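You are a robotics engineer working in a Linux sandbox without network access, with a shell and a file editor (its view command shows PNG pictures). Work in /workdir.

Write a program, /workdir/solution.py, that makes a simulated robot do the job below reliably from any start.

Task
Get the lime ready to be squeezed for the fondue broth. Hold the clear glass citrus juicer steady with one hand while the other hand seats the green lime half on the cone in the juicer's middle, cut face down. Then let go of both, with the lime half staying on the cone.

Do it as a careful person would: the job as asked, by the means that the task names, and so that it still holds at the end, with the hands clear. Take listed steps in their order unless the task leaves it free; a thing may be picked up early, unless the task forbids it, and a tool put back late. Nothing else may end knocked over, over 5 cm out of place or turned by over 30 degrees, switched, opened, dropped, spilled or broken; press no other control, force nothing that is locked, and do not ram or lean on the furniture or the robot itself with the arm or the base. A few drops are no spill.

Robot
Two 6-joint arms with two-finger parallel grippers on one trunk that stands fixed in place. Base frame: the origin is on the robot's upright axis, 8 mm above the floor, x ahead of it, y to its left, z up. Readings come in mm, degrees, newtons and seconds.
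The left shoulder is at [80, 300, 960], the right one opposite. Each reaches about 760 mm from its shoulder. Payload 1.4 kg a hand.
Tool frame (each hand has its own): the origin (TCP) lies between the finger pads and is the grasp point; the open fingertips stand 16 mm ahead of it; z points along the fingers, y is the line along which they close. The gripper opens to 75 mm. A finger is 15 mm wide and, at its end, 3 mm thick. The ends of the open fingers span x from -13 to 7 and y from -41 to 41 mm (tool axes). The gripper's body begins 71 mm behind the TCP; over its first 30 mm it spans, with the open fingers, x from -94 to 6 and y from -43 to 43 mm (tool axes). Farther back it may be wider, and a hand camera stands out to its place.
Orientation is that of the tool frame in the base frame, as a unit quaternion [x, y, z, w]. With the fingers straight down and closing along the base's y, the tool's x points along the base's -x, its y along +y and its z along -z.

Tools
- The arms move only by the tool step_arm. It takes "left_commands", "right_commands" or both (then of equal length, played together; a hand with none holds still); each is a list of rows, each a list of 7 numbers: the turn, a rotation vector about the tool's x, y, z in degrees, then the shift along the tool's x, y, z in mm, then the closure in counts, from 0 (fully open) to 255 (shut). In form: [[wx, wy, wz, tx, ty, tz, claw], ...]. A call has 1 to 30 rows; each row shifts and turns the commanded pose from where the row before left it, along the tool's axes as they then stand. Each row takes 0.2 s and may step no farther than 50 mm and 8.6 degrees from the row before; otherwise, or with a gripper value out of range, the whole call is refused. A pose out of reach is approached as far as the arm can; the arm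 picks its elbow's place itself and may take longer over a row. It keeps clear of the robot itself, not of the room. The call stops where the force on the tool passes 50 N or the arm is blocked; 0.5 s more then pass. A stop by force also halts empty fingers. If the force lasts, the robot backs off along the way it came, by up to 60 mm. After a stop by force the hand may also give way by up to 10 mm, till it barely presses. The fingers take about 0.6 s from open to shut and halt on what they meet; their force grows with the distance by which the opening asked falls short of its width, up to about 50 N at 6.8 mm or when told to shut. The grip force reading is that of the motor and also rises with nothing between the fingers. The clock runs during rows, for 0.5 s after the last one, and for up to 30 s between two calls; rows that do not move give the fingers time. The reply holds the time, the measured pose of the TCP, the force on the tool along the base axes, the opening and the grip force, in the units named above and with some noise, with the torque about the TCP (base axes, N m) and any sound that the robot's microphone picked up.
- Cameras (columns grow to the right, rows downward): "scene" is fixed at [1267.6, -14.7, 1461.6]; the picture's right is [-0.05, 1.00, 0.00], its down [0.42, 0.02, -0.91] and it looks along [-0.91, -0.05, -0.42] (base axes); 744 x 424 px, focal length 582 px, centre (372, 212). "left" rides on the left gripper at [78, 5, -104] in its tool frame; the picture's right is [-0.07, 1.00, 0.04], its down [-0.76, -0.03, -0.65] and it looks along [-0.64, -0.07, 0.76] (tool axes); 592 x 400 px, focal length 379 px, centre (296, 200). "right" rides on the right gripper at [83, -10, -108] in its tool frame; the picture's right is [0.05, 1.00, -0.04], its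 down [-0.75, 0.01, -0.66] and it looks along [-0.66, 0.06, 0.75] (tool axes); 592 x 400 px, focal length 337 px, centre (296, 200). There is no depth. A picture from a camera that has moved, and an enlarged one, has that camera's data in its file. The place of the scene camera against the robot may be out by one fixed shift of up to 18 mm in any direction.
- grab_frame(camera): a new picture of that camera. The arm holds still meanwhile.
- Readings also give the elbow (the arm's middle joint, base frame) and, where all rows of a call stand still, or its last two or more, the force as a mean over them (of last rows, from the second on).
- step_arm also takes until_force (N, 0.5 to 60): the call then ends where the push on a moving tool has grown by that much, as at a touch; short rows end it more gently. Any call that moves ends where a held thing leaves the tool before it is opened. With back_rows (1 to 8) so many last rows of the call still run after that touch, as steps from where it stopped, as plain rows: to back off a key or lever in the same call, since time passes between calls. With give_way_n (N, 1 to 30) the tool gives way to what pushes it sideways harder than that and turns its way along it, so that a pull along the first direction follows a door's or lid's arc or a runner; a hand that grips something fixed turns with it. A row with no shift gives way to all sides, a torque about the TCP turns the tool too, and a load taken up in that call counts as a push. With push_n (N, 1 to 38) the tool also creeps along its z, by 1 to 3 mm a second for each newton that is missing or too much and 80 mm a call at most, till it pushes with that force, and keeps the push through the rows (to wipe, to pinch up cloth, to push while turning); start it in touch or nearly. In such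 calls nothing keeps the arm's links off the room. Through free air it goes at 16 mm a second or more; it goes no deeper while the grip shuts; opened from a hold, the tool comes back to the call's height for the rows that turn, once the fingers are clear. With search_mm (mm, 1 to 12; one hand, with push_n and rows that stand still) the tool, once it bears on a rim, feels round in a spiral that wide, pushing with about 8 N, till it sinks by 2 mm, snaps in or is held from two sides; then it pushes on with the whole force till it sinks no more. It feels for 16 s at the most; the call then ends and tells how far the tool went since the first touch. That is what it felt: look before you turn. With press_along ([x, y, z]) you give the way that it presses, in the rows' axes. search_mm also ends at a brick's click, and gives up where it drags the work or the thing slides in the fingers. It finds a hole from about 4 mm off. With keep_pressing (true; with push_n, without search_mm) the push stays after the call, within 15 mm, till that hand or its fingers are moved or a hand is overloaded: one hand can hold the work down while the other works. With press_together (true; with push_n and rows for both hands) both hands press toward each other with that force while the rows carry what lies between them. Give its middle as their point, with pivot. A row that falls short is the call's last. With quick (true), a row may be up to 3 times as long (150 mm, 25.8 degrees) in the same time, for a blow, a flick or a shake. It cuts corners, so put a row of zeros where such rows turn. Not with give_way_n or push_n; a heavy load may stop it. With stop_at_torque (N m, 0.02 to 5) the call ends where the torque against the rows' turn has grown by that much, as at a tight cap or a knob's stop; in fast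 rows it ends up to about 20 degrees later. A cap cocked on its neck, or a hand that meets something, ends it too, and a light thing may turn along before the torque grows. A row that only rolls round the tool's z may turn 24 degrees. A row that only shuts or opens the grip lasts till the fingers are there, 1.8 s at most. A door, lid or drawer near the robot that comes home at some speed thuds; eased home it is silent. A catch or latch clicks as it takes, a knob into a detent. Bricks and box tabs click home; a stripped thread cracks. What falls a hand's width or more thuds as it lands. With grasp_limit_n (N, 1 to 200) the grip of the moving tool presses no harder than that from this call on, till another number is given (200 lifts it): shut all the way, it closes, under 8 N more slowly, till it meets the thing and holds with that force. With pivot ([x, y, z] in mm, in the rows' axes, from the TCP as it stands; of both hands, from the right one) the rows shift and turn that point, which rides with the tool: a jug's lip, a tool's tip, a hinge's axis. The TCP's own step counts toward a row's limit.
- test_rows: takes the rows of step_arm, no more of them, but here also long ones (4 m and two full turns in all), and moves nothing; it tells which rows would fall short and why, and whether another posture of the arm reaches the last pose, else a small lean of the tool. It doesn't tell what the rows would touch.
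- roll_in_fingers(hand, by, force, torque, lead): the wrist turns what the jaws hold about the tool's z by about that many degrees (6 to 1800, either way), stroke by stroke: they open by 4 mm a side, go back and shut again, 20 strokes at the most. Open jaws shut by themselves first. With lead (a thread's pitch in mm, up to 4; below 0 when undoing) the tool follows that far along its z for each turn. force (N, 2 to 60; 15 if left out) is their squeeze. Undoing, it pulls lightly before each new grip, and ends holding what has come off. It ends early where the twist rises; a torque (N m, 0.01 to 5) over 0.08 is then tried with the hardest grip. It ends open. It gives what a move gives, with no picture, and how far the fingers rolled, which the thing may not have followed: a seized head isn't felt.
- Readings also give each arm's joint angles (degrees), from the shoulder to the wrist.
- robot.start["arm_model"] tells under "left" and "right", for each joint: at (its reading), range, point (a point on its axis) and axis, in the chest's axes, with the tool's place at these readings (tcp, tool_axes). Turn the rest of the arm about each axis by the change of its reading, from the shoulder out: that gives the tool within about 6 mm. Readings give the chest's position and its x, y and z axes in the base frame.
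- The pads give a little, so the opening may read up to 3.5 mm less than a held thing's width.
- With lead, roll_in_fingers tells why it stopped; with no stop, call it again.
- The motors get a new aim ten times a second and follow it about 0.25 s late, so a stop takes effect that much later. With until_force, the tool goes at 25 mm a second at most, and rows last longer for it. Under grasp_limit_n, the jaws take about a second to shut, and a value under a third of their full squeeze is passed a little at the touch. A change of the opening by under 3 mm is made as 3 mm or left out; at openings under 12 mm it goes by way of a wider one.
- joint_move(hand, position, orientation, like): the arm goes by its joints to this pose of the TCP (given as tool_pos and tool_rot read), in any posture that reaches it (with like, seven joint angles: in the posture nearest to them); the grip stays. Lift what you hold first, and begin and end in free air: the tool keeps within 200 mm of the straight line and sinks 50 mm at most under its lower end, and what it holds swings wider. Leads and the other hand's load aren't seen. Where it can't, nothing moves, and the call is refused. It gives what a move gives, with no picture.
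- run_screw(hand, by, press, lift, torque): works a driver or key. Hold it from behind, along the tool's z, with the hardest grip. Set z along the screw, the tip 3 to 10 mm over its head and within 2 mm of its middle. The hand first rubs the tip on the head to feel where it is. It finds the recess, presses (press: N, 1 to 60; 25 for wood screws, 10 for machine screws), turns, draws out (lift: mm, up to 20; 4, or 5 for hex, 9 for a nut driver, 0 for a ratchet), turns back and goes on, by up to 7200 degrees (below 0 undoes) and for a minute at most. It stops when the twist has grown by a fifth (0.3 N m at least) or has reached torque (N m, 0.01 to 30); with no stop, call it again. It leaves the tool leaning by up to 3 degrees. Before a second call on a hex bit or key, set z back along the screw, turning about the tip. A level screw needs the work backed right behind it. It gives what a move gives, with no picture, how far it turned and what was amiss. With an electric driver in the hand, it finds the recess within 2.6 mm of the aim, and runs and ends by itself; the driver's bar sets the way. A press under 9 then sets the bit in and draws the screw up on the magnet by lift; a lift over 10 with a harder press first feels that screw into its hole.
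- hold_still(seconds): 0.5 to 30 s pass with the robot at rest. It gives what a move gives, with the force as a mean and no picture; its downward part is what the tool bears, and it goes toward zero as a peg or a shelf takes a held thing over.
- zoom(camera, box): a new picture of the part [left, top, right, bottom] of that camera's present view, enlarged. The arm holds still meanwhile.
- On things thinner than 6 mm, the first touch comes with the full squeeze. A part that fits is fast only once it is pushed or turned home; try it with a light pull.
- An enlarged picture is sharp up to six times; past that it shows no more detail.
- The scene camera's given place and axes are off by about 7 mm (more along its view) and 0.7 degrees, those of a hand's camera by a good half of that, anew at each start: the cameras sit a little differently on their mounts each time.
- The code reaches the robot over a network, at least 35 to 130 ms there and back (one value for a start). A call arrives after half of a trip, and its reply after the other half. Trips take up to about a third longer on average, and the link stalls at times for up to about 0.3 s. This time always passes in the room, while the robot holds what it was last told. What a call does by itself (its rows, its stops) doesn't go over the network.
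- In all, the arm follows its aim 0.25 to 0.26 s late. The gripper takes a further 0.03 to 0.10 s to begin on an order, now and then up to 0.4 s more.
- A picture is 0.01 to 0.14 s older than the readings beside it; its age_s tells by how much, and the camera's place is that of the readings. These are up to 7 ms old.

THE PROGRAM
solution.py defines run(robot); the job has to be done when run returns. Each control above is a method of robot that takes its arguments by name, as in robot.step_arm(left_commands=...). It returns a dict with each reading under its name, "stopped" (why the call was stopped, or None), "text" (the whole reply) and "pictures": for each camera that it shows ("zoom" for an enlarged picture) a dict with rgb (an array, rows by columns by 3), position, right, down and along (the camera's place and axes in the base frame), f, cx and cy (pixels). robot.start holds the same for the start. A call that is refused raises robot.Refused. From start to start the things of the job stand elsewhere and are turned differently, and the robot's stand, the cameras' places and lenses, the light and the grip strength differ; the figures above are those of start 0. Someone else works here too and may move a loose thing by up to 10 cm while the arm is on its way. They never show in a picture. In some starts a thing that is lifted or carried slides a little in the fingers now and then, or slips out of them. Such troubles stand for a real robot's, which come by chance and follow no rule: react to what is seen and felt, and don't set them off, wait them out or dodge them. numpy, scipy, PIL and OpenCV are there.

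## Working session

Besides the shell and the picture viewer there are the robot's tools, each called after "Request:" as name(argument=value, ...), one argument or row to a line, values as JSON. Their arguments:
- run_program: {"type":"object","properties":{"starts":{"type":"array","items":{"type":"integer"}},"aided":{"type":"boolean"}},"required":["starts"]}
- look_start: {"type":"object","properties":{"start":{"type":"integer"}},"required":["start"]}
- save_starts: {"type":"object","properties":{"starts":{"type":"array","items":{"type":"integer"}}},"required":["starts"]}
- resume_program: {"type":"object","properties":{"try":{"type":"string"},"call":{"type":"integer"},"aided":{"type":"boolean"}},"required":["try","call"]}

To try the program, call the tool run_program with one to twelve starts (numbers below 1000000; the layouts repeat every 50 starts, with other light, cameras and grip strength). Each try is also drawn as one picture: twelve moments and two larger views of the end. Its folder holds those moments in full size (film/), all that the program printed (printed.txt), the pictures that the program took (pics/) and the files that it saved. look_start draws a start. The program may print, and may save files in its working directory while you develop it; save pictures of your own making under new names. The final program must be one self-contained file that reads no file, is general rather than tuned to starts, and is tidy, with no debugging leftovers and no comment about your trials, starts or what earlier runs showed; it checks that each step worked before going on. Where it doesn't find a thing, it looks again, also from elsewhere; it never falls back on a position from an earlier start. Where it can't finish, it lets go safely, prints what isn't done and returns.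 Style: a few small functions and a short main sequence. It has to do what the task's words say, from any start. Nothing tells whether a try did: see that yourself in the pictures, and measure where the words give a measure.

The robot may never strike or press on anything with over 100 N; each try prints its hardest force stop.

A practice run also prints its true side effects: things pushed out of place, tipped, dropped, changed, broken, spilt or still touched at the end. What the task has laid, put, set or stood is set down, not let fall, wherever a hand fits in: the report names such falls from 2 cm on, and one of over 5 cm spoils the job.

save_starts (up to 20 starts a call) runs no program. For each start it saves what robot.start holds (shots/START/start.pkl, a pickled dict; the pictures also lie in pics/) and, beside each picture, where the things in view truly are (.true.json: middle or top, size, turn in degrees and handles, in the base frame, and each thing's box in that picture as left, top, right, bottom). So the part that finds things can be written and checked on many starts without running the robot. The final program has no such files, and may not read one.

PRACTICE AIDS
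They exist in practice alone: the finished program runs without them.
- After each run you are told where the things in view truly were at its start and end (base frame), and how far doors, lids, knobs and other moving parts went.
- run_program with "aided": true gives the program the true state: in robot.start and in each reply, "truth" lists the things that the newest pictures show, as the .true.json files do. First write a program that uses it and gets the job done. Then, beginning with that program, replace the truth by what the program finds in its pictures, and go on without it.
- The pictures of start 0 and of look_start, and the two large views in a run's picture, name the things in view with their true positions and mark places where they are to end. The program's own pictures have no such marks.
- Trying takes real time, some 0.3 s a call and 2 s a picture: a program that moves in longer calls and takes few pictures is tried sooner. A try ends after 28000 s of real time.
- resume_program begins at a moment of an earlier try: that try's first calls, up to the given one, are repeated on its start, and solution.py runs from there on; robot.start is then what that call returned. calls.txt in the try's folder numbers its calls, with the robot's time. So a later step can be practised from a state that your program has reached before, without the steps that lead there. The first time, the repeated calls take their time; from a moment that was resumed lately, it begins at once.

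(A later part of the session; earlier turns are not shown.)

```bash
cd /workdir && wc -l src/*.py && cat src/a_kin.py src/b_view.py src/c_arm.py
```

```text
  100 src/a_kin.py
  208 src/b_view.py
  132 src/c_arm.py
   74 src/d_survey.py
  205 src/e_counter.py
  160 src/f_poses.py
  195 src/g_steps.py
 1074 total
"""Seats a lime half on a glass juicer's cone while the other hand holds the juicer by its rim.

Both arms first look the counter over, which also calibrates them. Then, step by step, the lime is righted if it has
fallen over, slid nearer if it lies awkwardly, and seated; after each step the robot looks at the outcome.

Lengths are in mm. A thing's place is (x, y, z, size): the middle of its underside and its size against the nominal one.
"""
import copy

import cv2
import numpy as np
from scipy import optimize, spatial
from scipy.spatial.transform import Rotation

SIDE = {"left": 1, "right": -1}
UP = np.array([0.0, 0.0, 1.0])
UPPER_ARM, FOREARM, ELBOW_KINK = 264.0, np.hypot(245, 60), np.arctan2(60, 245)
JOINT_LOW = np.radians([-100, -60, 24, -87, -80, -117])
JOINT_HIGH = np.radians([100, 115, 160, 87, 80, 117])
FINGERS_DOWN = np.radians([0, 5, 87.5, 87.5, 0, 0])
STRAIGHT_ELBOW, STRETCH = np.radians(45), np.array([0, 0.49, -1, 0.51, 0, 0])
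SAG, ELBOW_SLACK = np.radians([0, 0.45, 0.1, 0, 0, 0]), np.radians([-10.5, 8])
COUNTER_HEIGHT = 965  # at the nominal size; the things are larger or smaller in step with it
RIM_OPENING, RIM_FORCE, SLANTED_RIM_FORCE, LIME_FORCE = 70, 3.5, 1.8, 7
AWKWARD, IMPOSSIBLE = 1.5, 500  # costs of a pose
MOST_STEPS = 16
RANDOM = np.random.default_rng(0)


class Unfinished(Exception):
    """A step that cannot be done."""


# Geometry


def turn(axis, angle):
    """Rotation matrices about a base axis (0, 1, 2) for any array of angles in radians."""
    angle = np.asarray(angle, float)
    i, j = (axis + 1) % 3, (axis + 2) % 3
    rot = np.zeros(angle.shape + (3, 3))
    rot[..., axis, axis] = 1
    rot[..., i, i] = rot[..., j, j] = np.cos(angle)
    rot[..., j, i], rot[..., i, j] = np.sin(angle), -np.sin(angle)
    return rot


def rotation(vector):
    return Rotation.from_rotvec(vector, degrees=True).as_matrix()


def unit(v):
    return v / np.linalg.norm(v, axis=-1, keepdims=True)


def circle(count):
    return turn(2, np.arange(count) * 2 * np.pi / count)[:, :, 0]


def grid(*axes):
    return np.stack(np.meshgrid(*axes), -1).reshape(-1, len(axes))


def along(corners):
    """Points on the lines from corner to corner."""
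    return np.linspace(corners[:-1], corners[1:], 12, axis=1)[:, 1:-1].reshape(-1, 3)


def forward(base, q):
    """Elbow, wrist and wrist motor, then the TCP and the tool's axes, for joint angles q."""
    q = np.moveaxis(q, -1, 0)
    yaw = turn(2, q[0])
    elbow = base + yaw @ [20, 0, 0] + yaw @ turn(1, q[1]) @ [0, 0, UPPER_ARM]
    wrist = elbow + yaw @ turn(1, q[1] + q[2] - ELBOW_KINK) @ [0, 0, FOREARM]
    link = yaw @ turn(1, q[1] + q[2] + q[3])
    rot = link @ turn(0, -q[4]) @ turn(2, q[5])
    return elbow, wrist, wrist + link @ [-66, 0, 68], wrist + link @ [0, 0, 74] + rot @ [44, 0, 166.3], rot


def inverse(base, pos, rot):
    """Joint angles for tool poses; a pose too far off gives a straight elbow, which is past its limit."""
    centre = pos - rot @ [44, 0, 166.3] - base
    yaw = np.arctan2(centre[..., 1], centre[..., 0])
    local = turn(2, -yaw) @ rot
    pitch = np.arctan2(local[..., 0, 2], local[..., 2, 2]) % (2 * np.pi)
    out = np.hypot(centre[..., 0], centre[..., 1]) - 20 - 74 * np.sin(pitch)
    rise = centre[..., 2] - 74 * np.cos(pitch)
    bend = np.arccos(np.clip((out**2 + rise**2 - UPPER_ARM**2 - FOREARM**2) / (2 * UPPER_ARM * FOREARM), -1, 1))
    shoulder = np.arctan2(out, rise) - np.arctan2(FOREARM * np.sin(bend), UPPER_ARM + FOREARM * np.cos(bend))
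    return np.stack([yaw, shoulder, bend + ELBOW_KINK, pitch - shoulder - bend - ELBOW_KINK,
                     np.arcsin(np.clip(local[..., 1, 2], -1, 1)), np.arctan2(local[..., 1, 0], local[..., 1, 1])], -1)


def within_limits(q):
    """The nearest joint angles that the arm can take; it gives up reach rather than height."""
    return np.clip(q + np.minimum(q[..., 2:3] - JOINT_LOW[2], 0) * STRETCH, JOINT_LOW, JOINT_HIGH)


def reachable(q):
    return np.minimum(q - JOINT_LOW, JOINT_HIGH - q).min(-1) > np.radians(1)


# Seeing


class View:
    """A picture and its camera. 'free' marks the pixels that the gripper doesn't hide."""

    def __init__(self, picture):
        self.rgb, self.f = picture["rgb"], picture["f"]
        self.centre = np.array([picture["cx"], picture["cy"]]) - 0.5
        self.pos = np.array(picture["position"], float)
        self.rot = Rotation.from_matrix(np.column_stack([picture[k] for k in ("right", "down", "along")])).as_matrix()
        self.grey = cv2.cvtColor(self.rgb, cv2.COLOR_RGB2GRAY)
        self.free = np.ones(self.grey.shape, np.uint8)

    def project(self, points):
        local = (points - self.pos) @ self.rot
        pixels = self.centre + self.f * local[..., :2] / np.maximum(local[..., 2:], 1)
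        return np.clip(pixels, -1e4, 1e4).astype(np.float32)

    def rays(self, pixels):
        flat = (pixels - self.centre) / self.f
        return unit(np.concatenate([flat, np.ones_like(flat[..., :1])], -1) @ self.rot.T)

    def homography(self, z):
        """Takes (x, y) on the level plane at height z to pixels."""
        lens = np.array([[self.f, 0, self.centre[0]], [0, self.f, self.centre[1]], [0, 0, 1]])
        return lens @ self.rot.T @ np.column_stack([[1, 0, 0], [0, 1, 0], z * UP - self.pos])


def sample(image, pixels):
    return cv2.remap(image, pixels, None, cv2.INTER_LINEAR)


def blurred(image, sigma):
    return cv2.GaussianBlur(image.astype(np.float32), (0, 0), sigma)


def fall(colour, view, pixels, normals, sigma):
    """By how much a colour falls across the pixels, along their normals."""
    down, right = np.gradient(colour) * view.free
    edges = blurred(np.dstack([right, down]), sigma) * -np.sqrt(2 * np.pi * (sigma**2 + 1))
    return (sample(edges, pixels) @ [1, -1j] * normals).real


class Juicer:
    """Clear glass, known by the thin edges that run along its rim and its floor."""
    name, width, rough, sure = "juicer", 145, 1.0, 0.27
    rim_radius, rim_height, seat_height, flare = 67.5, 35, 30, np.radians(19.5)
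    wall_and_cone = np.vstack([np.column_stack([circle(24) * 68 + 27 * UP, [8] * 24]), [0, 0, 36, 18]])
    dish = np.column_stack([circle(10) * 42 + 15 * UP, [18] * 10])

    @staticmethod
    def outline(eye, places):
        rings = np.array([circle(48) * Juicer.rim_radius + Juicer.rim_height * UP, circle(48) * 54.5 + 6.5 * UP])
        return places[:, None, None, :3] + places[:, None, None, 3:] * rings

    @staticmethod
    def evidence(view, pixels, normals, sigma):
        down, right = np.gradient(blurred(np.log(view.grey + 20.0), 0.8))
        energy = right**2 + down**2
        weight = view.free / (blurred(energy, 1) + 4 * np.median(energy) + 1e-9)
        edges = blurred(np.dstack([(right**2 - down**2) * weight, 2 * right * down * weight]), sigma)
        return (sample(edges, pixels) @ [1, -1j] * normals**2).real


class HiddenJuicer(Juicer):
    """The juicer where the hands may hide much of it."""
    sure = 0.15


class Handle:
    """The loop that sticks out from the juicer's rim. Its place is the juicer's, followed by its bearing."""
    bearings = np.radians(np.arange(0, 360, 1.5))
    evidence = Juicer.evidence

    @staticmethod
    def outline(eye, places):
        loop = along([[71, -17.5, 34], [87, -17.5, 34], [87, 17.5, 34], [71, 17.5, 34]])
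        return (places[:, None, :3] + places[:, None, 3:4] * (loop @ turn(2, -places[:, 4])))[:, None]


class Fingers:
    """The shut fingers as their own hand's camera sees them, in tool axes."""
    rough, sure = 0.7, 0.3
    evidence = Juicer.evidence

    @staticmethod
    def outline(eye, places):
        half = along([[6, 0, 16], [6, 1.9, 15.3], [6, 6.2, -10.8], [6, 23, -52.5], [6, 23, -64.3], [6, 0, -64.3]])
        return places[:, None, None, :3] + np.vstack([half, half[::-1] * [1, -1, 1]])


class Lime:
    """A dome, known by the fall of green-yellow colour across its outline.

    Where it has fallen over, its place is followed by its turn about its middle, round the base's x and y.
    """
    name, width, rough, sure = "lime half", 75, 2.0, 0.4
    radii, middle = np.array([26.3, 26.3, 34]), 12

    @staticmethod
    def axes(places):
        return rotation(places[..., 4:] @ np.eye(places.shape[-1] - 4, 3))

    @staticmethod
    def face(place):
        """The middle of the cut face, and the direction from there to the top of the dome."""
        axis = Lime.axes(place)[:, 2]
        return place[:3] + Lime.middle * (UP - axis), axis

    @staticmethod
    def outline(eye, places):
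        sight, axes = unit(places[:, None, :3] - eye), Lime.axes(places)
        across = unit(np.cross(sight, UP))
        outward = (circle(40)[:, :1] * across + circle(40)[:, 1:2] * np.cross(sight, across)) @ axes
        outermost = Lime.radii * unit(np.maximum(outward, [-np.inf, -np.inf, 1e-9]) * Lime.radii)
        turned = (outermost - Lime.middle * UP) @ axes.swapaxes(1, 2) + Lime.middle * UP
        return (places[:, None, :3] + places[:, None, 3:4] * turned)[:, None]

    @staticmethod
    def evidence(view, pixels, normals, sigma):
        red, green, blue = cv2.split(blurred(view.rgb, 0.7) + 2)
        colour = np.clip((1 - blue / green) / 0.38, 0, 1) * np.clip((1.4 - red / green) / 0.25, 0, 1)
        return fall(colour, view, pixels, normals, sigma)


class Edge:
    """The counter's front edge, known by the fall of its blue tint. Its place is a point on it and its slant."""
    rough, sure = 2.0, -np.inf

    @staticmethod
    def outline(eye, places):
        direction = places[:, 3:] * [1, 0, 0] + [0, 1, 0]
        return (places[:, None, :3] + np.linspace(-450, 300, 60)[:, None] * direction[:, None])[:, None]

    @staticmethod
    def evidence(view, pixels, normals, sigma):
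        _, green, blue = cv2.split(blurred(view.rgb, 0.7) + 20)
        return fall(np.clip(blue / green - np.median(blue / green), -0.15, 0.15), view, pixels, normals, sigma)


def agreement(thing, views, places, blur):
    """How well the thing's outline at each place fits the views, seen with a blur in mm."""
    total = shown = 0
    for view in views:
        pixels = view.project(thing.outline(view.pos, places))
        normals = ((np.roll(pixels, 1, 2) - np.roll(pixels, -1, 2)) @ [1j, -1]).reshape(len(places), -1)
        pixels = pixels.reshape(len(places), -1, 2)
        sigma = np.clip(blur * view.f / np.linalg.norm(places[:, :3].mean(0) - view.pos), 0.8, 15)
        free = sample(view.free, pixels)
        total = total + (free * thing.evidence(view, pixels, normals / (abs(normals) + 1e-9), sigma)).mean(1)
        shown = shown + free.mean(1)
    return total / np.maximum(shown, 0.4 + 0.3 * len(views))


def best_fit(thing, views, guess, reach, count):
    """The place within reach of the guess where the thing fits the views best, and how well it fits there."""
    reach = np.pad(reach, (0, len(guess) - len(reach)))
    jitter = np.array([0.7, 0.7, 0.7, 0.005, 3, 3])[:len(guess)]
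    places = guess + RANDOM.uniform(-1, 1, (count, len(guess))) * reach
    for blur in (3, 2.2, 1.5, 1, 0.7, 0.7):
        scores = agreement(thing, views, places, max(blur, thing.rough))
        best = places[np.argsort(-scores)[:15]]
        places = RANDOM.normal(np.repeat(best, 40, 0), jitter * blur)
        places = np.clip(places, guess - reach, guess + reach)
    return best[0], scores.max()


def locate(thing, views, guess, reach, count=3000):
    """The thing's place within reach of the guess, or None where the views don't show it there."""
    place, score = best_fit(thing, views, guess, reach, count)
    return place if score > thing.sure else None


def follow_corners(views, free):
    """Pixels (view, corner, 2) of corners followed from view to view; NaN where one isn't seen."""
    tracks = np.zeros((len(views), 0, 2), np.float32)
    flow = dict(nextPts=None, winSize=(13, 13), maxLevel=3)
    for i, (old, new) in enumerate(zip(views, views[1:])):
        unused = free.copy()
        for pixel in tracks[i, np.isfinite(tracks[i, :, 0])]:
            cv2.circle(unused, pixel.astype(int), 5, 0, -1)
        corners = cv2.goodFeaturesToTrack(blurred(old.grey, 1), 500, 0.002, 5, mask=unused, blockSize=5)[:, 0]
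        tracks = np.pad(tracks, ((0, 0), (len(corners), 0), (0, 0)), constant_values=np.nan)
        tracks[i, :len(corners)] = corners
        live = np.flatnonzero(np.isfinite(tracks[i, :, 0]))
        warp = new.homography(960) @ np.linalg.inv(old.homography(960))
        aligned = cv2.warpPerspective(new.grey, warp, old.grey.shape[::-1], borderMode=cv2.BORDER_REPLICATE,
                                      flags=cv2.WARP_INVERSE_MAP | cv2.INTER_CUBIC)
        there, found, _ = cv2.calcOpticalFlowPyrLK(old.grey, aligned, tracks[i, live], **flow)
        back, returned, _ = cv2.calcOpticalFlowPyrLK(aligned, old.grey, there, **flow)
        there = cv2.perspectiveTransform(there[:, None], warp)
        good = (found & returned & sample(free, there))[:, 0] > 0
        good &= np.linalg.norm(back - tracks[i, live], axis=1) < 0.4
        tracks[i + 1, live[good]] = there[good, 0]
    return tracks[:, np.isfinite(tracks[..., 0]).sum(0) >= 3]


def triangulate(eyes, rays, seen):
    """The points where the rays (view, corner, 3) meet, and the angle by which each ray misses its point."""
    across = (np.eye(3) - rays[..., None] * rays[..., None, :]) * seen[..., None, None]
    rows = np.concatenate([across, across @ (eyes.mean(0) - eyes)[:, None, :, None]], -1)
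    meeting = np.linalg.eigh((rows.swapaxes(2, 3) @ rows).sum(0))[1][..., 0]
    points = eyes.mean(0) + meeting[:, :3] / meeting[:, 3:]
    sights = points - eyes[:, None]
    return points, np.cross(sights, rays) * (seen / (sights * rays).sum(-1))[..., None]


# The arms


class Arm:
    """Joint angles are the motors' readings; poses are the true ones, once the joints' offsets are calibrated."""

    def __init__(self, robot, hand):
        self.robot, self.hand = robot, hand
        self.base = np.array([60.0, 300 * SIDE[hand], 960])
        self.offsets, self.opening, self.tries = np.zeros(6), 75, 0
        self.other = self.holding = self.load = None
        self.read(robot.start)
        self.aim = self.q
        pos, rot = self.pose()
        self.camera = View(robot.start["pictures"][hand])
        self.camera.pos, self.camera.rot = (self.camera.pos - pos) @ rot, rot.T @ self.camera.rot

    def read(self, reply):
        rot = Rotation.from_quat(reply[self.hand + "_tool_rot"]).as_matrix()
        self.q = inverse(self.base, np.array(reply[self.hand + "_tool_pos"]), rot)
        self.width = reply[self.hand + "_grip_width"]

    def true(self, q):
        """The true joint angles. The readings hide the shift of the TCP by the offsets, as far as the elbow allows."""
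        shift = forward(self.base, FINGERS_DOWN + self.offsets)[3] - forward(self.base, FINGERS_DOWN)[3]
        change = 100 * (inverse(self.base + shift / 100, *forward(self.base, q)[3:]) - q)
        elbow = change[..., 2:3] + 1e-9
        return q + self.offsets + change * np.clip(elbow, *ELBOW_SLACK) / elbow

    def pose(self, q=None):
        return forward(self.base, self.true(self.q if q is None else q))[3:]

    def joints(self, pos, rot):
        goal = inverse(self.base, pos, rot)
        q = goal - self.offsets
        for _ in range(4):
            q = q + goal - self.true(q)
        return q

    def miss(self, q):
        """From the TCP's place at q to where it is."""
        return self.pose()[0] - self.pose(q)[0]

    def heading(self, point):
        return np.arctan2(point[1] - self.base[1], point[0] - self.base[0])

    def shifted(self, q, shift):
        """Joints for the TCP shifted from its pose at q, with the tool leaning out as far as the wrist needs."""
        pos, rot = self.pose(q)
        leans = rotation(np.arange(0, 70, 0.5)[:, None] * -turn(2, self.heading(pos))[:, 1])
        options = self.joints(pos + shift, leans @ rot)
        return within_limits(options[reachable(options).argmax()])

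    def spheres(self, q, opening=None):
        """Centres and radii of spheres that fill out the arm; the first five are the load and the fingertips."""
        elbow, wrist, motor, pos, rot = forward(self.base, self.true(q))
        half = (max(self.opening, self.width) if opening is None else opening) / 2
        side = np.array([[-2, half + 1, 11, 5], [-6, half + 3, -8, 9], [-9, half + 7, -28, 13],
                         [-8, half + 11, -53, 15], [-36, half + 11, -50, 16], [-70, half + 11, -62, 16],
                         [-20, 22, -86, 26], [-68, 22, -86, 27]])
        hand = np.vstack([[0, 0, 0, 16 if self.holding is Lime else -50],
                          np.hstack([side, side * [1, -1, 1, 1]]).reshape(-1, 4),
                          [-44, 0, -125, 33], [-44, 0, -170, 35], [35, 0, -118, 14],
                          [*(self.camera.pos - 14 * self.camera.rot[:, 2]), 15]])
        links = np.stack([motor, *np.linspace(wrist, elbow, 5)], -2)
        centres = np.concatenate([pos[..., None, :] + hand[:, :3] @ np.swapaxes(rot, -1, -2), links], -2)
        return centres, np.r_[hand[:, 3], 42, 42, 36, 36, 36, 45]

    def obstacle(self, q=None, opening=None):
        """The spheres (x, y, z, radius) that the other arm keeps out of; the links get a wider berth than the hand."""
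        centres, radii = self.spheres(self.q if q is None else q, opening)
        return np.column_stack([centres, radii + np.interp(radii, [15, 36], [0, 25])])

    def unhidden(self, opening):
        """The pixels of the hand's camera that the gripper leaves free."""
        finger = np.array([[x, opening / 2 + y, z] for z, back, thick in ((21, -8, 7), (-60, -95, 36), (-75, -95, 36))
                           for x in (back, 5) for y in (-3, thick)])
        free = np.ones_like(self.camera.free)
        for part in (finger, finger * [1, -1, 1], grid((-97, 9), (-52, 52), (-64, -85))):
            cv2.fillConvexPoly(free, cv2.convexHull(self.camera.project(part).astype(np.int32)), 0)
        return cv2.erode(free, np.ones((7, 7)), borderValue=0)

    def look(self):
        self.move(self.aim)
        view = View(self.robot.grab_frame(camera=self.hand)["pictures"][self.hand])
        pos, rot = self.pose()
        view.pos, view.rot, view.free = pos + rot @ self.camera.pos, rot @ self.camera.rot, self.unhidden(self.width)
        return view

    def move(self, *stations, step=30, **options):
        """Goes through the joint stations, about step mm a row. Returns whether it got through without a stop."""
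        path = [self.aim]
        for goal in within_limits(np.array(stations)):
            pos, rot = self.pose(np.linspace(path[-1], goal, 21))
            way = max(np.linalg.norm(np.diff(pos, axis=0), axis=1).max(),
                      200 * np.linalg.norm(np.diff(rot, axis=0), axis=(1, 2)).max())
            path.extend(np.linspace(path[-1], goal, int(20 * way / step) + 2)[1:])
        pos, rot = forward(self.base, np.array(path))[3:]
        back = Rotation.from_matrix(rot[:-1]).inv()
        rows = np.column_stack([(back * Rotation.from_matrix(rot[1:])).as_rotvec(degrees=True),
                                back.apply(np.diff(pos, axis=0)), [round(255 - 3.4 * self.opening)] * len(back)])
        for first in range(0, len(rows), 30):
            reply = self.robot.step_arm(**{self.hand + "_commands": rows[first:first + 30].tolist()}, **options)
            self.read(reply)
            self.other.read(reply)
            if f"{self.other.hand} hand" in (reply["stopped"] or ""):
                self.other.aim = self.other.q
            if reply["stopped"] or "out of reach" in reply["text"]:
                self.aim = self.q
                return False
        self.aim = path[-1]
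        return True

    def settle(self, goal):
        """Goes slowly to the goal and makes up for what the soft joints stay short. Returns whether it is there."""
        aim = goal
        for gain in (0.8, 0.6, 0.5, 0.5, 0.5, 0):
            if not self.move(aim, aim, aim, step=6):
                return False
            miss, lag = self.miss(goal), goal - self.q
            if np.linalg.norm(miss) < 2:
                break
            if goal[2] < STRAIGHT_ELBOW:
                lag += lag[2] * STRETCH
            aim = np.clip(aim + gain * lag, goal - 0.05, goal + 0.05)
        return np.linalg.norm(miss / [7, 7, 11]) < 1

    def shut(self, force):
        self.opening = 0
        self.move(*[self.aim] * 10, grasp_limit_n=float(force))
```

```bash
cd /workdir && cat src/d_survey.py src/e_counter.py
```

```text
# Surveying the counter


def survey_stations(arm):
    """Two arcs high over the counter's front, with the camera rolled so that it looks down."""
    out = [[-yaw, -12, 68, 76, yaw - 3, 105] for yaw in range(0, 61, 12)]
    home = [[-yaw, -3, 47, 84, yaw - 30, 105] for yaw in range(60, -1, -12)]
    side = SIDE[arm.hand]
    return np.radians(out + home) * [side, 1, 1, 1, side, side]


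def parked(arm):
    return survey_stations(arm)[0]


def raise_arm(arm):
    """Draws the hand in from the counter's edge and takes it up above everything that stands there."""
    pos = arm.pose()[0]
    near = arm.base + 240 * unit((pos - arm.base) * [1, 1, 0])
    steps = [arm.shifted(arm.q, [*(near - pos)[:2], z - pos[2]]) for z in (pos[2] + 30, 1090, 1240)]
    arm.move(steps[0])
    arm.opening = 0
    if not arm.move(*steps[1:], parked(arm)):
        raise Unfinished(f"the {arm.hand} arm was stopped on its way up")


def calibrate_camera(arm, views):
    """Corrects the camera's place on the hand by where it sees the shut fingers."""
    for view in views:
        view.pos, view.rot, view.free = arm.camera.pos, arm.camera.rot, arm.camera.free
    fingers = locate(Fingers, views[::2], np.zeros(4), np.array([13, 11, 15, 0]), 25000)
    if fingers is not None:
        arm.camera.pos = arm.camera.pos - fingers[:3]


def calibrate_joints(arm, views, joints):
    """Finds the joints' offsets that make the views agree, puts the views right and returns the points they show."""
    free = arm.unhidden(0)
    pixels = follow_corners(views, free)
    seen, rays = np.isfinite(pixels[..., 0]), arm.camera.rays(np.nan_to_num(pixels))
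    spread = np.r_[0.3, 0.3, 0.2, 3, 1.5, 2.5, [0.25] * 3, [0.1] * 3 * len(views)]

    def cameras(errors):
        """Errors in degrees: of the six joints, of the camera's mount, and the play in each view."""
        arm.offsets = SAG + np.radians(errors[:6])
        pos, rot = arm.pose(joints)
        return pos + rot @ arm.camera.pos, rot @ rotation(errors[6:9] + errors[9:].reshape(-1, 3))

    def misfit(x, corners):
        eyes, rot = cameras(x * spread)
        misses = triangulate(eyes, rays[:, corners] @ rot.transpose(0, 2, 1), seen[:, corners])[1]
        return np.r_[0.5 * np.arcsinh(1200 * misses[seen[:, corners]].ravel()), x]

    longest = np.argsort(-seen.sum(0))[:800]
    errors = spread * optimize.least_squares(misfit, 0 * spread, args=(longest,), max_nfev=25).x
    eyes, rot = cameras(errors)
    for view, eye, tool in zip(views, eyes, rot):
        view.pos, view.rot, view.free = eye, tool @ arm.camera.rot, free
    arm.camera.rot = rotation(errors[6:9]) @ arm.camera.rot
    points, misses = triangulate(eyes, rays @ rot.transpose(0, 2, 1), seen)
    return points[np.linalg.norm(misses, axis=2).max(0) < 0.002]


def survey(arm):
    """Looks the counter over and calibrates the arm by it. Returns the views and the points that they show."""
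    views, joints = [], []
    for station in survey_stations(arm):
        arm.move(station)
        views.append(arm.look())
        joints.append(arm.q)
    calibrate_camera(arm, [copy.copy(view) for view in views])
    return views, calibrate_joints(arm, views, np.array(joints))


def nearness(centres, radii, obstacles, posts=False):
    """About 1 for each sphere that just touches an obstacle (x, y, z, radius), falling off quickly with the gap."""
    x, y, z = np.ascontiguousarray(np.moveaxis(centres, -1, 0), np.float32)
    gaps = np.full_like(z, 300)
    for ox, oy, oz, radius in obstacles.tolist():
        rise = np.maximum(z - oz, 0) if posts else z - oz
        gaps = np.minimum(gaps, np.sqrt((x - ox)**2 + (y - oy)**2 + rise**2) - radius)
    return np.exp((radii - gaps) / 5).sum(-1)


class Counter:
    """What is known of the counter. Obstacles are upright posts with round tops: (x, y, z, radius)."""

    def __init__(self, robot, arms):
        self.robot, self.arms = robot, arms
        views, points = zip(*[survey(arm) for arm in arms])
        points = np.vstack(points)
        points = points[(points[:, 0] > 280) & (points[:, 0] < 900) & (abs(points[:, 1]) < 560)]
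        levels = np.arange(780.0, 1030)
        above = points[:, 2] - levels[:, None] + 4
        self.z = levels[((abs(above - 14) < 14).sum(1) - 3 * (abs(above + 14) < 14).sum(1)).argmax()]
        self.places, self.handle = {}, 0 * Handle.bearings
        self.find(Juicer, views)
        self.find(Lime, views[::-1])
        self.spot = self.places[Lime]
        for some in views[::-1]:
            self.sight(Juicer, some)
        self.edge = locate(Edge, sum(views, [])[::2], np.r_[self.places[Juicer][:3] - [170, 0, 25], 0],
                           np.array([110, 0, 0, 0.4]))
        points = points[spatial.KDTree(points).query_ball_point(points, 30, return_length=True) >= 3]
        for thing, reach in ((Juicer, [100, 100, 120]), (Lime, [42, 42, 55])):
            points = points[np.linalg.norm((points - self.places[thing][:3]) / reach, axis=1) > 1]
        self.clutter = self.as_posts(points)

    def as_posts(self, points):
        """Only the near side of a tall thing shows, and not always its top, so it gets room to spare."""
        points = points[np.argsort(-points[:, 2])]
        height = points[:, 2] - self.z
        around = np.median(height[spatial.KDTree(points[:, :2]).query(points[:, :2], 7)[1]], axis=1)
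        points = points[(height > np.where(around > 12, 12, 45)) & (height < 260)]
        points = points[np.unique(points[:, :2] // 18, axis=0, return_index=True)[1]]
        height = points[:, 2] - self.z
        tops = self.z + np.interp(height, [4, 50, 65, 125, 145, 260], [0, 46, 80, 130, 205, 230])
        return np.column_stack([points[:, :2], tops, np.interp(height, [50, 65], [4, 22])])

    def find(self, thing, sets_of_views):
        """Searches the whole work area in each set of views, and then with the scene camera."""
        raised = 15 * (thing is Lime)
        middle = np.array([580, 0, self.z + raised, self.z / COUNTER_HEIGHT])
        reach = np.array([270, 340, 10 + raised, 0.03])
        for views in [*sets_of_views, None]:
            views = views or [View(self.robot.grab_frame(camera="scene")["pictures"]["scene"])]
            place = locate(thing, views, middle, reach, 30000)
            if place is not None:
                self.places[thing] = place
                self.handle *= thing is not Juicer
                return
        raise Unfinished(f"the {thing.name} is nowhere to be seen")

    def sight(self, thing, views):
        """Corrects a thing's place by views of it. Returns whether they show it about where it was."""
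        guess = np.r_[self.places[thing][:3], self.z / COUNTER_HEIGHT]
        place = locate(thing, views, guess, np.array([40, 30, 18, 0.012]), 20000)
        if place is None:
            return False
        self.places[thing] = place
        if thing is Juicer:
            self.z = place[2]
            self.handle += agreement(Handle, views, grid(*place, Handle.bearings), 1)
        return True

    def scene_view(self):
        """An enlarged picture of the juicer by the scene camera."""
        scene, point = View(self.robot.start["pictures"]["scene"]), self.places[Juicer][:3]
        size = np.array(scene.grey.shape[::-1])
        half = size * min(0.22 * scene.f / np.linalg.norm(point - scene.pos), 0.5)
        middle = np.clip(scene.project(point + 20 * UP), half, size - half)
        box = np.r_[middle - half, middle + half].round().tolist()
        return View(self.robot.zoom(camera="scene", box=box)["pictures"]["zoom"])

    def witnesses(self, arm):
        """Those of the waiting arm's camera and the scene camera that show the juicer, each with its error."""
        place = self.places[Juicer]
        near = locate(HiddenJuicer, [arm.look()], place, np.array([14, 14, 8, 0]), 6000)
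        far = locate(HiddenJuicer, [self.scene_view()], place, np.array([60, 60, 0, 0]), 6000)
        sightings = (arm.look, near), (self.scene_view, far)
        return [(look, (seen - place)[:3]) for look, seen in sightings if seen is not None]

    def follow_juicer(self, witnesses):
        """Corrects the juicer's place by how far the witnesses have seen it shift."""
        views = [look() for look, _ in witnesses]
        for view, (_, error) in zip(views, witnesses):
            view.pos -= error
        place = locate(HiddenJuicer, views, self.places[Juicer], np.array([24, 24, 0, 0]))
        if place is not None:
            self.places[Juicer] = place

    def depth(self, points):
        """How far the points lie behind the counter's front edge."""
        return (points[..., :2] - self.edge[:2]) @ unit([1, -self.edge[3]])

    def in_dish(self, place):
        return np.linalg.norm(place[:2] - self.places[Juicer][:2]) < Juicer.rim_radius

    def handle_side(self):
        return turn(2, Handle.bearings[self.handle.argmax()])[:, 0]

    def on_juicer(self, *posts):
        return self.places[Juicer] * [1, 1, 1, 0] + self.places[Juicer][3] * np.vstack(posts)

    def posts(self, *things):
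        posts = [self.clutter]
        if Juicer in things:
            posts.append(self.on_juicer(Juicer.wall_and_cone, Juicer.dish, [*(76 * self.handle_side() + 20 * UP), 18]))
        if Lime in things:
            posts.append([*(self.places[Lime][:3] + 7 * UP), 27])
        return np.vstack(posts)

    def crowding(self, arm, q, things, opening=None, touching=False):
        """How near the arm at q comes to the counter, the clutter, the things and the other arm."""
        centres, radii = arm.spheres(q, opening)
        floor = self.z + np.clip(self.depth(centres) + 8, -30, 0)
        low = np.exp((floor + radii - centres[..., 2]) / 3)[..., 5 * touching:].sum(-1)
        return (low + nearness(centres, radii, self.posts(*things), posts=True)
                + nearness(centres, radii, arm.other.obstacle()))

    def pose_costs(self, arm, pos, rot, things, shifts=(), **how):
        """How crowded it is at the poses, on the way down to them and where they are shifted to."""
        cost = self.crowding(arm, arm.joints(pos + approach(rot), rot), things, **how)
        for shift in (0, *shifts):
            q = arm.joints(pos + shift, rot)
            cost = cost + np.where(reachable(q), self.crowding(arm, q, things, **how), np.inf)
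        return cost

    def best_pose(self, arm, pos, rot, cost, things, **how):
        """The joints and cost of the cheapest of the poses."""
        q = arm.joints(pos, rot)
        few = np.argsort(np.where(reachable(q), cost, np.inf))[:2500]
        cost = cost[few] + self.pose_costs(arm, pos[few], rot[few], things, **how)
        return q[few[cost.argmin()]], cost.min()

    def travel(self, arm, goal):
        """Goes to the goal by the shortest way that keeps clear, drawing in or rising. Returns whether it got there."""
        things = [Juicer] if Lime in (arm.holding, arm.other.holding) else [Juicer, Lime]

        def detours(q):
            pos = arm.pose(q)[0]
            inward = arm.base + 240 * turn(2, arm.heading(pos))[:, 0] - pos
            return np.array([arm.shifted(q, [*(share * inward[:2]), min(rise, max(1280 - pos[2], 0))])
                             for share in (0, 0.25, 0.6, 1) for rise in (0, 35, 110, 260)])

        def leg(start, end):
            path = np.linspace(*np.broadcast_arrays(start, end), 22)
            length = np.linalg.norm(np.diff(arm.pose(path)[0], axis=0), axis=-1).sum(0)
            return length / 1000 + 0.5 * self.crowding(arm, path[1:], things).sum(0) * np.minimum(length / 100, 2)

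        out, back = detours(arm.aim), detours(goal)
        cost = leg(arm.aim, out)[:, None] + leg(out[:, None], back) + leg(back, goal)
        i, j = np.unravel_index(cost.argmin(), cost.shape)
        through = arm.move(out[i], back[j], goal, step=15 if arm.holding else 30)
        return through and np.linalg.norm(arm.miss(goal)) < 35

    def viewpoint(self, arm, thing, dip, swing=0):
        """Joints from which the camera sees all of the thing from close by, looking down by about dip degrees."""
        count, place = 40000, self.places[thing]
        rot = tool_turns(arm, place, RANDOM.uniform([-50, 0, -115], [50, 90, 115], (count, 3)))
        pixels = RANDOM.uniform(0, 1, (count, 2)) * arm.camera.centre * [2, 1.3]
        sight, distance = np.einsum("nij,nj->ni", rot, arm.camera.rays(pixels)), RANDOM.uniform(190, 450, count)
        pos = place[:3] + 18 * UP - sight * distance[:, None] - rot @ arm.camera.pos
        hull = place[:3] + np.vstack([circle(8) * thing.width / 2 + z * UP for z in (0, 38)])
        hidden = 1 - sample(arm.unhidden(0), arm.camera.project((hull - pos[:, None]) @ rot).reshape(200, -1, 2))
        wanted = turn(2, arm.heading(place) + np.radians(swing)) @ turn(1, np.radians(dip))[:, 0]
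        cost = distance / 250 + 2 * ((sight - wanted)**2).sum(1) + 3 * hidden.reshape(count, -1).mean(1)
        cost += 0.1 * abs(arm.joints(pos, rot) - arm.q).sum(1)
        cost += np.exp((self.z + 60 - pos[:, 2]) / 10)
        between = place[:3] + 18 * UP - sight[:, None] * np.arange(70, 200, 40)[:, None]
        cost += np.minimum(nearness(between, 10, arm.other.obstacle()), 3)
        return self.best_pose(arm, pos, rot, cost / 4, [Juicer, Lime])[0]

    def looks(self, arm, stations):
        views = []
        for station in stations:
            self.travel(arm, station)
            views.append(arm.look())
        return views

    def inspect(self, arm, thing):
        """Places a thing exactly, by a steep and a flat look from close by; seeks it anew if it has gone."""
        arm.opening = 0
        for _ in range(4):
            close = self.looks(arm, (self.viewpoint(arm, thing, dip) for dip in (65, 22)))
            if self.sight(thing, close):
                return self.places[thing]
            self.find(thing, [self.looks(arm, survey_stations(arm)[[4, 6, 8, 11]]), close])
        raise Unfinished(f"the {thing.name} can't be made out from close by")

    def inspect_lean(self, arm):
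        """Looks at the lime from three sides, and notes how it lies if it has fallen over or into the juicer's dish."""
        views = self.looks(arm, (self.viewpoint(arm, Lime, *way) for way in ((28, -55), (75, 0), (28, 55))))
        upright, reach = self.places[Lime][:4], [18, 18, 18, 0, 180, 180]
        leaning, score = best_fit(Lime, views, np.r_[upright, 0, 0], reach, 30000)
        over = np.hypot(*leaning[4:]) > 45 and score > best_fit(Lime, views, upright, reach[:4], 6000)[1] + 0.06
        self.places[Lime] = leaning if score > Lime.sure and (over or self.in_dish(leaning)) else upright
```

```bash
cd /workdir && cat src/f_poses.py src/g_steps.py
```

```text
# Choosing poses


def tool_turns(arm, point, angles):
    """Tool axes for rows of (swing off the arm's heading to the point, tilt from straight down, roll) in degrees."""
    swing, tilt, roll = np.radians(angles).T
    return turn(2, arm.heading(point) + swing) @ turn(1, np.pi - tilt) @ turn(2, roll)


def all_turns(arm, point, rolls=range(-110, 111, 5), swing=70):
    """Every way to turn the tool at the point, and a small cost for bending the wrist."""
    angles = grid(np.arange(-swing, swing + 1, 10), np.arange(0, 89, 2), rolls)
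    return tool_turns(arm, point, angles), ((angles - [0, 38, 0])**2 / np.square([110, 80, 220])).sum(1)


def flat_turns(arm, point):
    """Every way to lay the back of the shut fingers on the point, and its cost."""
    rot, cost = all_turns(arm, point, [-110, -100, -90, -80, -70, 70, 80, 90, 100, 110])
    return rot, cost / 2 + (tilt_of(rot) - 1.2)**2 + abs(rot[:, 2, 0])


def tilt_of(rot):
    return np.arccos(np.clip(-rot[..., 2, 2], -1, 1))


def approach(rot):
    """From a working pose to where the hand waits before it."""
    return 28 * UP - 28 * rot[..., 2]


def pinch_offset(rot):
    """From the middle of the lime's cut face to the TCP that pinches it as low down as it can."""
    return UP * (abs(rot[..., 2, :]) @ [[4], [26], [16]]) - rot[..., 2] * [4, 4, 0]


def pick_pose(counter, arm, place, tilt):
    """The pose that pinches the lime level, with the tool tilted about as it will be over the cone."""
    rot, cost = all_turns(arm, place, [0])
    cost += 2 * (tilt_of(rot) - tilt)**2
    return counter.best_pose(arm, place[:3] + pinch_offset(rot), rot, cost, [Juicer], opening=70, touching=True)


def righting_pose(counter, arm):
    """The pose that pinches the fallen lime across its axis, as nearly as can be like an upright one."""
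    face, axis = Lime.face(counter.places[Lime])
    rot, cost = all_turns(arm, face, range(-180, 180, 6), swing=130)
    usual = turn(1, np.radians(180 - 42))[2]
    cost += 30 * (rot[:, :, 1] @ axis)**2 + np.interp(axis @ rot @ usual, [0, 0.5, 1], [6, 1, 0], left=np.inf)
    pos = face + 8 * axis + 3 * UP - 4 * rot[:, :, 2]
    centres, radii = arm.spheres(arm.joints(pos, rot), 66)
    cost += nearness(centres, radii - 5, counter.on_juicer(Juicer.wall_and_cone), posts=True)
    return counter.best_pose(arm, pos, rot, cost, [], opening=70, touching=True)


def slide_pose(counter, arm, shift):
    """The pose that lays the back of the shut fingers on top of the lime, with room to slide it by the shift."""
    place = counter.places[Lime]
    rot, cost = flat_turns(arm, place)
    pos = np.broadcast_to(place[:3] + place[3] * Lime.radii * UP, rot.shape[:2])
    shifts = np.linspace(0, shift, 5)[1:]
    return counter.best_pose(arm, pos, rot, cost, [Juicer], shifts=shifts, opening=0, touching=True)


def put_pose(counter, arm, point, face, axis, things=()):
    """The pose that has the lime's cut face level on the point, or at full stretch just short of it.

    The middle of that face and the lime's axis are given in tool axes.
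    """
    rot, cost = all_turns(arm, point)
    cost += np.interp(rot[:, 2] @ axis, [0, 0.88, 1], [60, 3, 0])
    pos, short = point + 10 * UP - rot @ (face + 10 * axis), turn(2, arm.heading(point)) @ [-3, 0, 7]
    poses = [counter.best_pose(arm, pos + n * short, rot, cost + n, things, opening=65, touching=True)
             for n in range(3)]
    return min(poses, key=lambda pose: pose[1])


def rim_pose(counter, arm, seat):
    """The pose that pinches the juicer's flared wall squarely, clear of handle, spout and the other arm's 'seat'."""
    place = counter.places[Juicer]
    rot, cost = all_turns(arm, place)
    skews = np.radians([-7, 0, 7, 173, 180, 187])
    outward = unit((rot[:, :, 1] * [1, 1, 0] + 1e-9) @ turn(2, skews))
    flare = np.arcsin(-rot[:, 2, 1]) * np.sign(np.cos(skews))[:, None]
    cost = cost + 50 * np.sin(skews)[:, None]**2 + 50 * (flare - Juicer.flare)**2
    by_handle = outward @ counter.handle_side()
    by_spout = unit(outward - rot[:, :, 2] * [0.2, 0.2, 0]) @ np.cross(counter.handle_side(), UP)
    cost += np.interp(by_handle, [0.7, 0.85, 0.96, 1], [0, 1.5, 1.5, 1]) + np.interp(by_spout, [0.88, 0.98], [0, 2])
    radius = Juicer.rim_radius + np.interp(by_handle, [0.9, 0.97], [0, 9])
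    pos = place[:3] + place[3] * (radius[..., None] * outward + 21 * UP)
    pos += UP * (abs(rot[:, 2]) @ [[4], [6], [16]]) - rot[:, :, 2] * [4, 4, 0]
    pos, rot, cost = pos[cost < 5], rot[np.nonzero(cost < 5)[1]], cost[cost < 5]
    cost += nearness(*arm.spheres(arm.joints(pos, rot), 14), arm.other.obstacle(seat, 66))
    return counter.best_pose(arm, pos, rot, cost, [], opening=RIM_OPENING - 10, touching=True)


def press_pose(counter, arm, seat):
    """The pose that lays the back of the shut fingers on the near side of the juicer's rim."""
    place = counter.places[Juicer]
    rot, cost = flat_turns(arm, place)
    outward = unit(rot[:, :, 2] * [-1, -1, 0] + 1e-9)
    pos = place[:3] + place[3] * (Juicer.rim_radius * outward + Juicer.rim_height * UP) + 4 * UP
    cost += np.interp(outward @ counter.handle_side(), [0.8, 0.95], [0, 1])
    cost += nearness(*arm.spheres(arm.joints(pos, rot), 0), arm.other.obstacle(seat, 66))
    return counter.best_pose(arm, pos, rot, cost, [], opening=0, touching=True)


def hold_pose(counter, arm, seat):
    """A pinch on the rim or, where none will do, a press on it: the joints, the opening to come with and the cost."""
    (pinch, pinching), (press, pressing) = rim_pose(counter, arm, seat), press_pose(counter, arm, seat)
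    return min((pinch, RIM_OPENING, pinching), (press, 0, pressing + 3 * AWKWARD), key=lambda hold: hold[2])


def waiting_pose(counter, arm, seat, hold):
    """Where the lime waits near the cone, out of the way of the other arm as it comes down to its joints 'hold'."""
    shifts = grid(np.arange(-80, 1, 20), SIDE[arm.hand] * np.arange(0, 221, 20), [46, 90, 150])
    stations = np.array([arm.shifted(seat, shift) for shift in shifts])
    coming = np.vstack([arm.other.obstacle(arm.other.shifted(hold, rise * UP), 100) for rise in range(0, 181, 45)])
    cost = counter.crowding(arm, stations, [Juicer]) + nearness(*arm.spheres(stations), coming)
    return stations[(cost + np.linalg.norm(shifts, axis=1) / 300).argmin()]


def seat_point(counter):
    place = counter.places[Juicer]
    return place[:3] + place[3] * Juicer.seat_height * UP


def usual_seat_pose(counter, arm):
    point = seat_point(counter)
    rot = turn(1, np.radians(180 - np.interp(np.linalg.norm(point - arm.base), [580, 680], [42, 52])))
    return put_pose(counter, arm, point, -pinch_offset(rot) @ rot, UP @ rot)


def seating_cost(counter, arm):
    """How awkward it is for this arm to seat the lime while the other one holds the juicer."""
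    seat, seating = usual_seat_pose(counter, arm)
    picking = pick_pose(counter, arm, counter.places[Lime], tilt_of(arm.pose(seat)[1]))[1]
    across = (counter.places[Lime] - counter.places[Juicer])[1] * SIDE[arm.hand] < 0
    return seating + hold_pose(counter, arm.other, seat)[2] + min(picking, 1) + 0.5 * across + 0.2 * arm.tries**2


def righting_cost(counter, arm):
    return righting_pose(counter, arm)[1] + pick_pose(counter, arm, counter.spot, 0.3)[1]


def best_slide(counter, seater, tilt):
    """The cheapest way to slide the lime straight to where the seater can pick it up: its cost, arm and shift."""
    lime = counter.places[Lime][:3]
    shifts = grid(np.arange(-210, 51, 20), np.arange(-210, 211, 20), 0)
    shifts = shifts[np.linalg.norm(shifts, axis=1) > 25]
    spots, ways = lime + shifts, lime + np.linspace(14 * unit(shifts), shifts, 8, axis=1)
    cost = nearness(ways, 32, counter.posts(Juicer), posts=True) + np.linalg.norm(shifts, axis=1) / 250
    cost += np.exp((45 - counter.depth(spots)) / 5)
    cost += np.maximum(np.linalg.norm(spots - seater.base, axis=1) - 610, 0) / 50
    few = np.argsort(cost)[:60]
    cost = cost[few] + [min(pick_pose(counter, seater, spot, tilt)[1], 3 * AWKWARD) for spot in spots[few]]
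    slides = [(cost[i] + slide_pose(counter, arm, shifts[few[i]])[1], arm, shifts[few[i]])
              for i in np.argsort(cost)[:10] for arm in counter.arms]
    return min(slides, key=lambda slide: slide[0])


# The steps


def let_go(arm):
    """Opens the fingers a little and backs away."""
    away = 45 * UP if arm.holding is Juicer else approach(arm.pose()[1])
    if arm.width > 2:
        arm.opening = min(arm.width + 24, 75)
        arm.move(*[arm.aim] * 4)
    arm.holding = None
    arm.move(arm.shifted(arm.q, away), step=8)


def hold_juicer(counter, arm, q, opening):
    """Pinches the rim, or with shut fingers presses on it, too lightly to stir the juice. Returns whether it holds."""
    arm.opening, above = opening, UP - arm.pose(q)[1][:, 2] * [0.35, 0.35, 0]
    if not counter.travel(arm, arm.shifted(q, 45 * above)):
        return False
    arm.holding = Juicer
    arm.settle(arm.shifted(q, 22 * above))
    if not opening:
        return arm.move(arm.shifted(q, -16 * UP), step=3) and -9 < arm.miss(q)[2] < 18
    if not arm.settle(q):
        return False
    arm.shut(np.interp(abs(arm.pose()[1][2, 1]), [0.38, 0.48], [RIM_FORCE, SLANTED_RIM_FORCE]))
    if arm.miss(q)[2] > 4:
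        arm.move(arm.shifted(arm.q, -(arm.miss(q)[2] + 9) * UP), step=3)
    return 2 < arm.width < 40


def reach_for_lime(counter, arm, q):
    """Takes the hand to just before its pose q at the lime. Returns whether the lime still lies there."""
    return (counter.travel(arm, arm.shifted(q, approach(arm.pose(q)[1])))
            and locate(Lime, [arm.look()], counter.places[Lime], np.array([12, 12, 6, 0])) is not None)


def slide_lime(counter, arm, q, shift):
    """Presses lightly on top of the lime and draws it over the counter."""
    arm.opening = 0
    if reach_for_lime(counter, arm, q):
        if arm.settle(arm.shifted(q, 14 * UP)):
            way = np.linspace(0, shift, 10) - 20 * UP
            arm.move(*[arm.shifted(q, point) for point in (way[0], *way)], step=5)
            counter.places[Lime][:3] += shift
        arm.move(arm.shifted(arm.q, 45 * UP), step=8)


def grip_lime(counter, arm, q):
    """Grips the lime, notes how it sits in the hand and lifts it a little. Returns whether it has it."""
    place, arm.opening = counter.places[Lime], 75
    if not reach_for_lime(counter, arm, q):
        return False
    arm.settle(arm.shifted(q, 8 * UP))
    arm.move(arm.shifted(arm.aim, -12 * UP), step=4)
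    arm.shut(LIME_FORCE)
    (pos, rot), (face, axis) = arm.pose(), Lime.face(place)
    arm.holding, arm.load = Lime, (((face - pos) @ rot) * [1, 0, 1], axis @ rot)
    full = 0.83 < arm.width / (2 * place[3] * Lime.radii[0]) < 1.1
    return full and arm.move(arm.shifted(arm.q, 28 * UP), step=6) and has_lime(arm)


def has_lime(arm):
    return arm.holding is Lime and 28 < arm.width < 58


def carry_lime(counter, arm, goal):
    return counter.travel(arm, goal) and has_lime(arm)


def put_lime(counter, arm, point, things=()):
    """Lowers the lime onto the point till it bears and, if it has got down there, lets go of it."""
    q = put_pose(counter, arm, point, *arm.load, things)[0]
    if carry_lime(counter, arm, arm.shifted(q, 45 * UP)) and arm.settle(arm.shifted(q, 28 * UP)):
        arm.settle(arm.shifted(q, 14 * UP))
        arm.move(arm.shifted(arm.aim, -20 * UP), step=4)
        pos, rot = arm.pose()
        if (pos + rot @ arm.load[0] - point)[2] < 18:
            counter.places[Lime] = np.r_[point, counter.spot[3]]
            let_go(arm)


def seat_lime(counter, arm, seat, most_cost):
    """Brings the lime up to the juicer, has the other hand hold that, and lowers the lime onto the cone.

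    Each hand goes by its own sighting of the juicer, as each arm has its own small errors.
    """
    counter.inspect(arm.other, Juicer)
    hold, opening, holding = hold_pose(counter, arm.other, seat)
    withdraw(counter, arm.other)
    counter.inspect(arm, Juicer)
    counter.spot = counter.inspect(arm, Lime).copy()
    pick, picking = pick_pose(counter, arm, counter.spot, tilt_of(arm.pose(seat)[1]))
    if holding > IMPOSSIBLE or picking > most_cost or not grip_lime(counter, arm, pick):
        return
    witnesses = carry_lime(counter, arm, waiting_pose(counter, arm, seat, hold)) and counter.witnesses(arm)
    if witnesses and hold_juicer(counter, arm.other, hold, opening):
        counter.follow_juicer(witnesses)
        put_lime(counter, arm, seat_point(counter))
        if has_lime(arm):
            arm.move(arm.shifted(arm.q, 40 * UP), step=6)
    withdraw(counter, arm.other)
    release(counter, arm)
    counter.inspect(arm, Juicer)


def release(counter, arm):
    """Lets go of what the hand holds, setting the lime back down first."""
    for _ in range(3):
        if has_lime(arm):
            put_lime(counter, arm, counter.spot[:3], [Juicer])
    if arm.holding:
        let_go(arm)


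def withdraw(counter, arm):
    """Lets go and takes the arm up out of the way."""
    release(counter, arm)
    for _ in range(3):
        if counter.travel(arm, parked(arm)):
            break


def seated(counter):
    offset = counter.places[Lime][:3] - seat_point(counter)
    return np.hypot(*offset[:2]) < 10 and abs(offset[2]) < 11


def fallen(counter):
    return counter.places[Lime][4:].any()


def right_lime(counter):
    """Takes up the fallen lime and sets it back on the counter, cut face down. Returns the arm that it used."""
    arm = min(counter.arms, key=lambda arm: righting_cost(counter, arm))
    counter.inspect_lean(arm)
    if fallen(counter):
        q, cost = righting_pose(counter, arm)
        if cost > 10 * AWKWARD:
            raise Unfinished("it has fallen over, and neither hand can right it")
        grip_lime(counter, arm, q)
        release(counter, arm)
    return arm


def advance_lime(counter):
    """Takes the lime one step on: onto the cone, or first to a handier spot. Returns the arm that it used."""
    costs = {arm: seating_cost(counter, arm) for arm in counter.arms}
    seater = min(costs, key=costs.get)
    if costs[seater] > IMPOSSIBLE:
        raise Unfinished("the two hands can't both reach the juicer")
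    seat = usual_seat_pose(counter, seater)[0]
    tilt = tilt_of(seater.pose(seat)[1])
    picking = pick_pose(counter, seater, counter.places[Lime], tilt)[1]
    sliding, arm, shift = best_slide(counter, seater, tilt) if picking > AWKWARD else (np.inf, seater, None)
    if min(picking, sliding) > IMPOSSIBLE:
        raise Unfinished("neither hand can reach it")
    if 1.25 * sliding < picking:
        moved = np.linalg.norm(counter.places[Lime] - counter.inspect(arm, Lime))
        q, cost = slide_pose(counter, arm, shift)
        if moved < 25 and cost < sliding + AWKWARD:
            slide_lime(counter, arm, q, shift)
    else:
        arm, seater.tries = seater, seater.tries + 1
        seat_lime(counter, arm, seat, picking + 3 * AWKWARD)
        release(counter, arm)
    return arm


def move_lime(counter):
    """Does what the lime needs next and looks at the outcome. Returns whether it was put on the cone and stays."""
    arm = right_lime(counter) if fallen(counter) else advance_lime(counter)
    put_on = counter.in_dish(counter.places[Lime]) and not fallen(counter)
    counter.inspect(arm, Lime)
    if not (put_on and seated(counter)):
        counter.inspect_lean(arm)
    withdraw(counter, arm)
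    return put_on and seated(counter)


def run(robot):
    left, right = arms = [Arm(robot, hand) for hand in SIDE]
    left.other, right.other, counter = right, left, None
    try:
        for arm in arms:
            raise_arm(arm)
        counter = Counter(robot, arms)
        if not any(move_lime(counter) for _ in range(MOST_STEPS)):
            raise Unfinished("it couldn't be got there")
        print("The lime half sits on the cone.")
    except (Unfinished, robot.Refused) as trouble:
        print("Not done: the lime half isn't seated on the cone:", trouble)
    for arm in sorted(arms, key=has_lime) if counter else ():
        withdraw(counter, arm)
```

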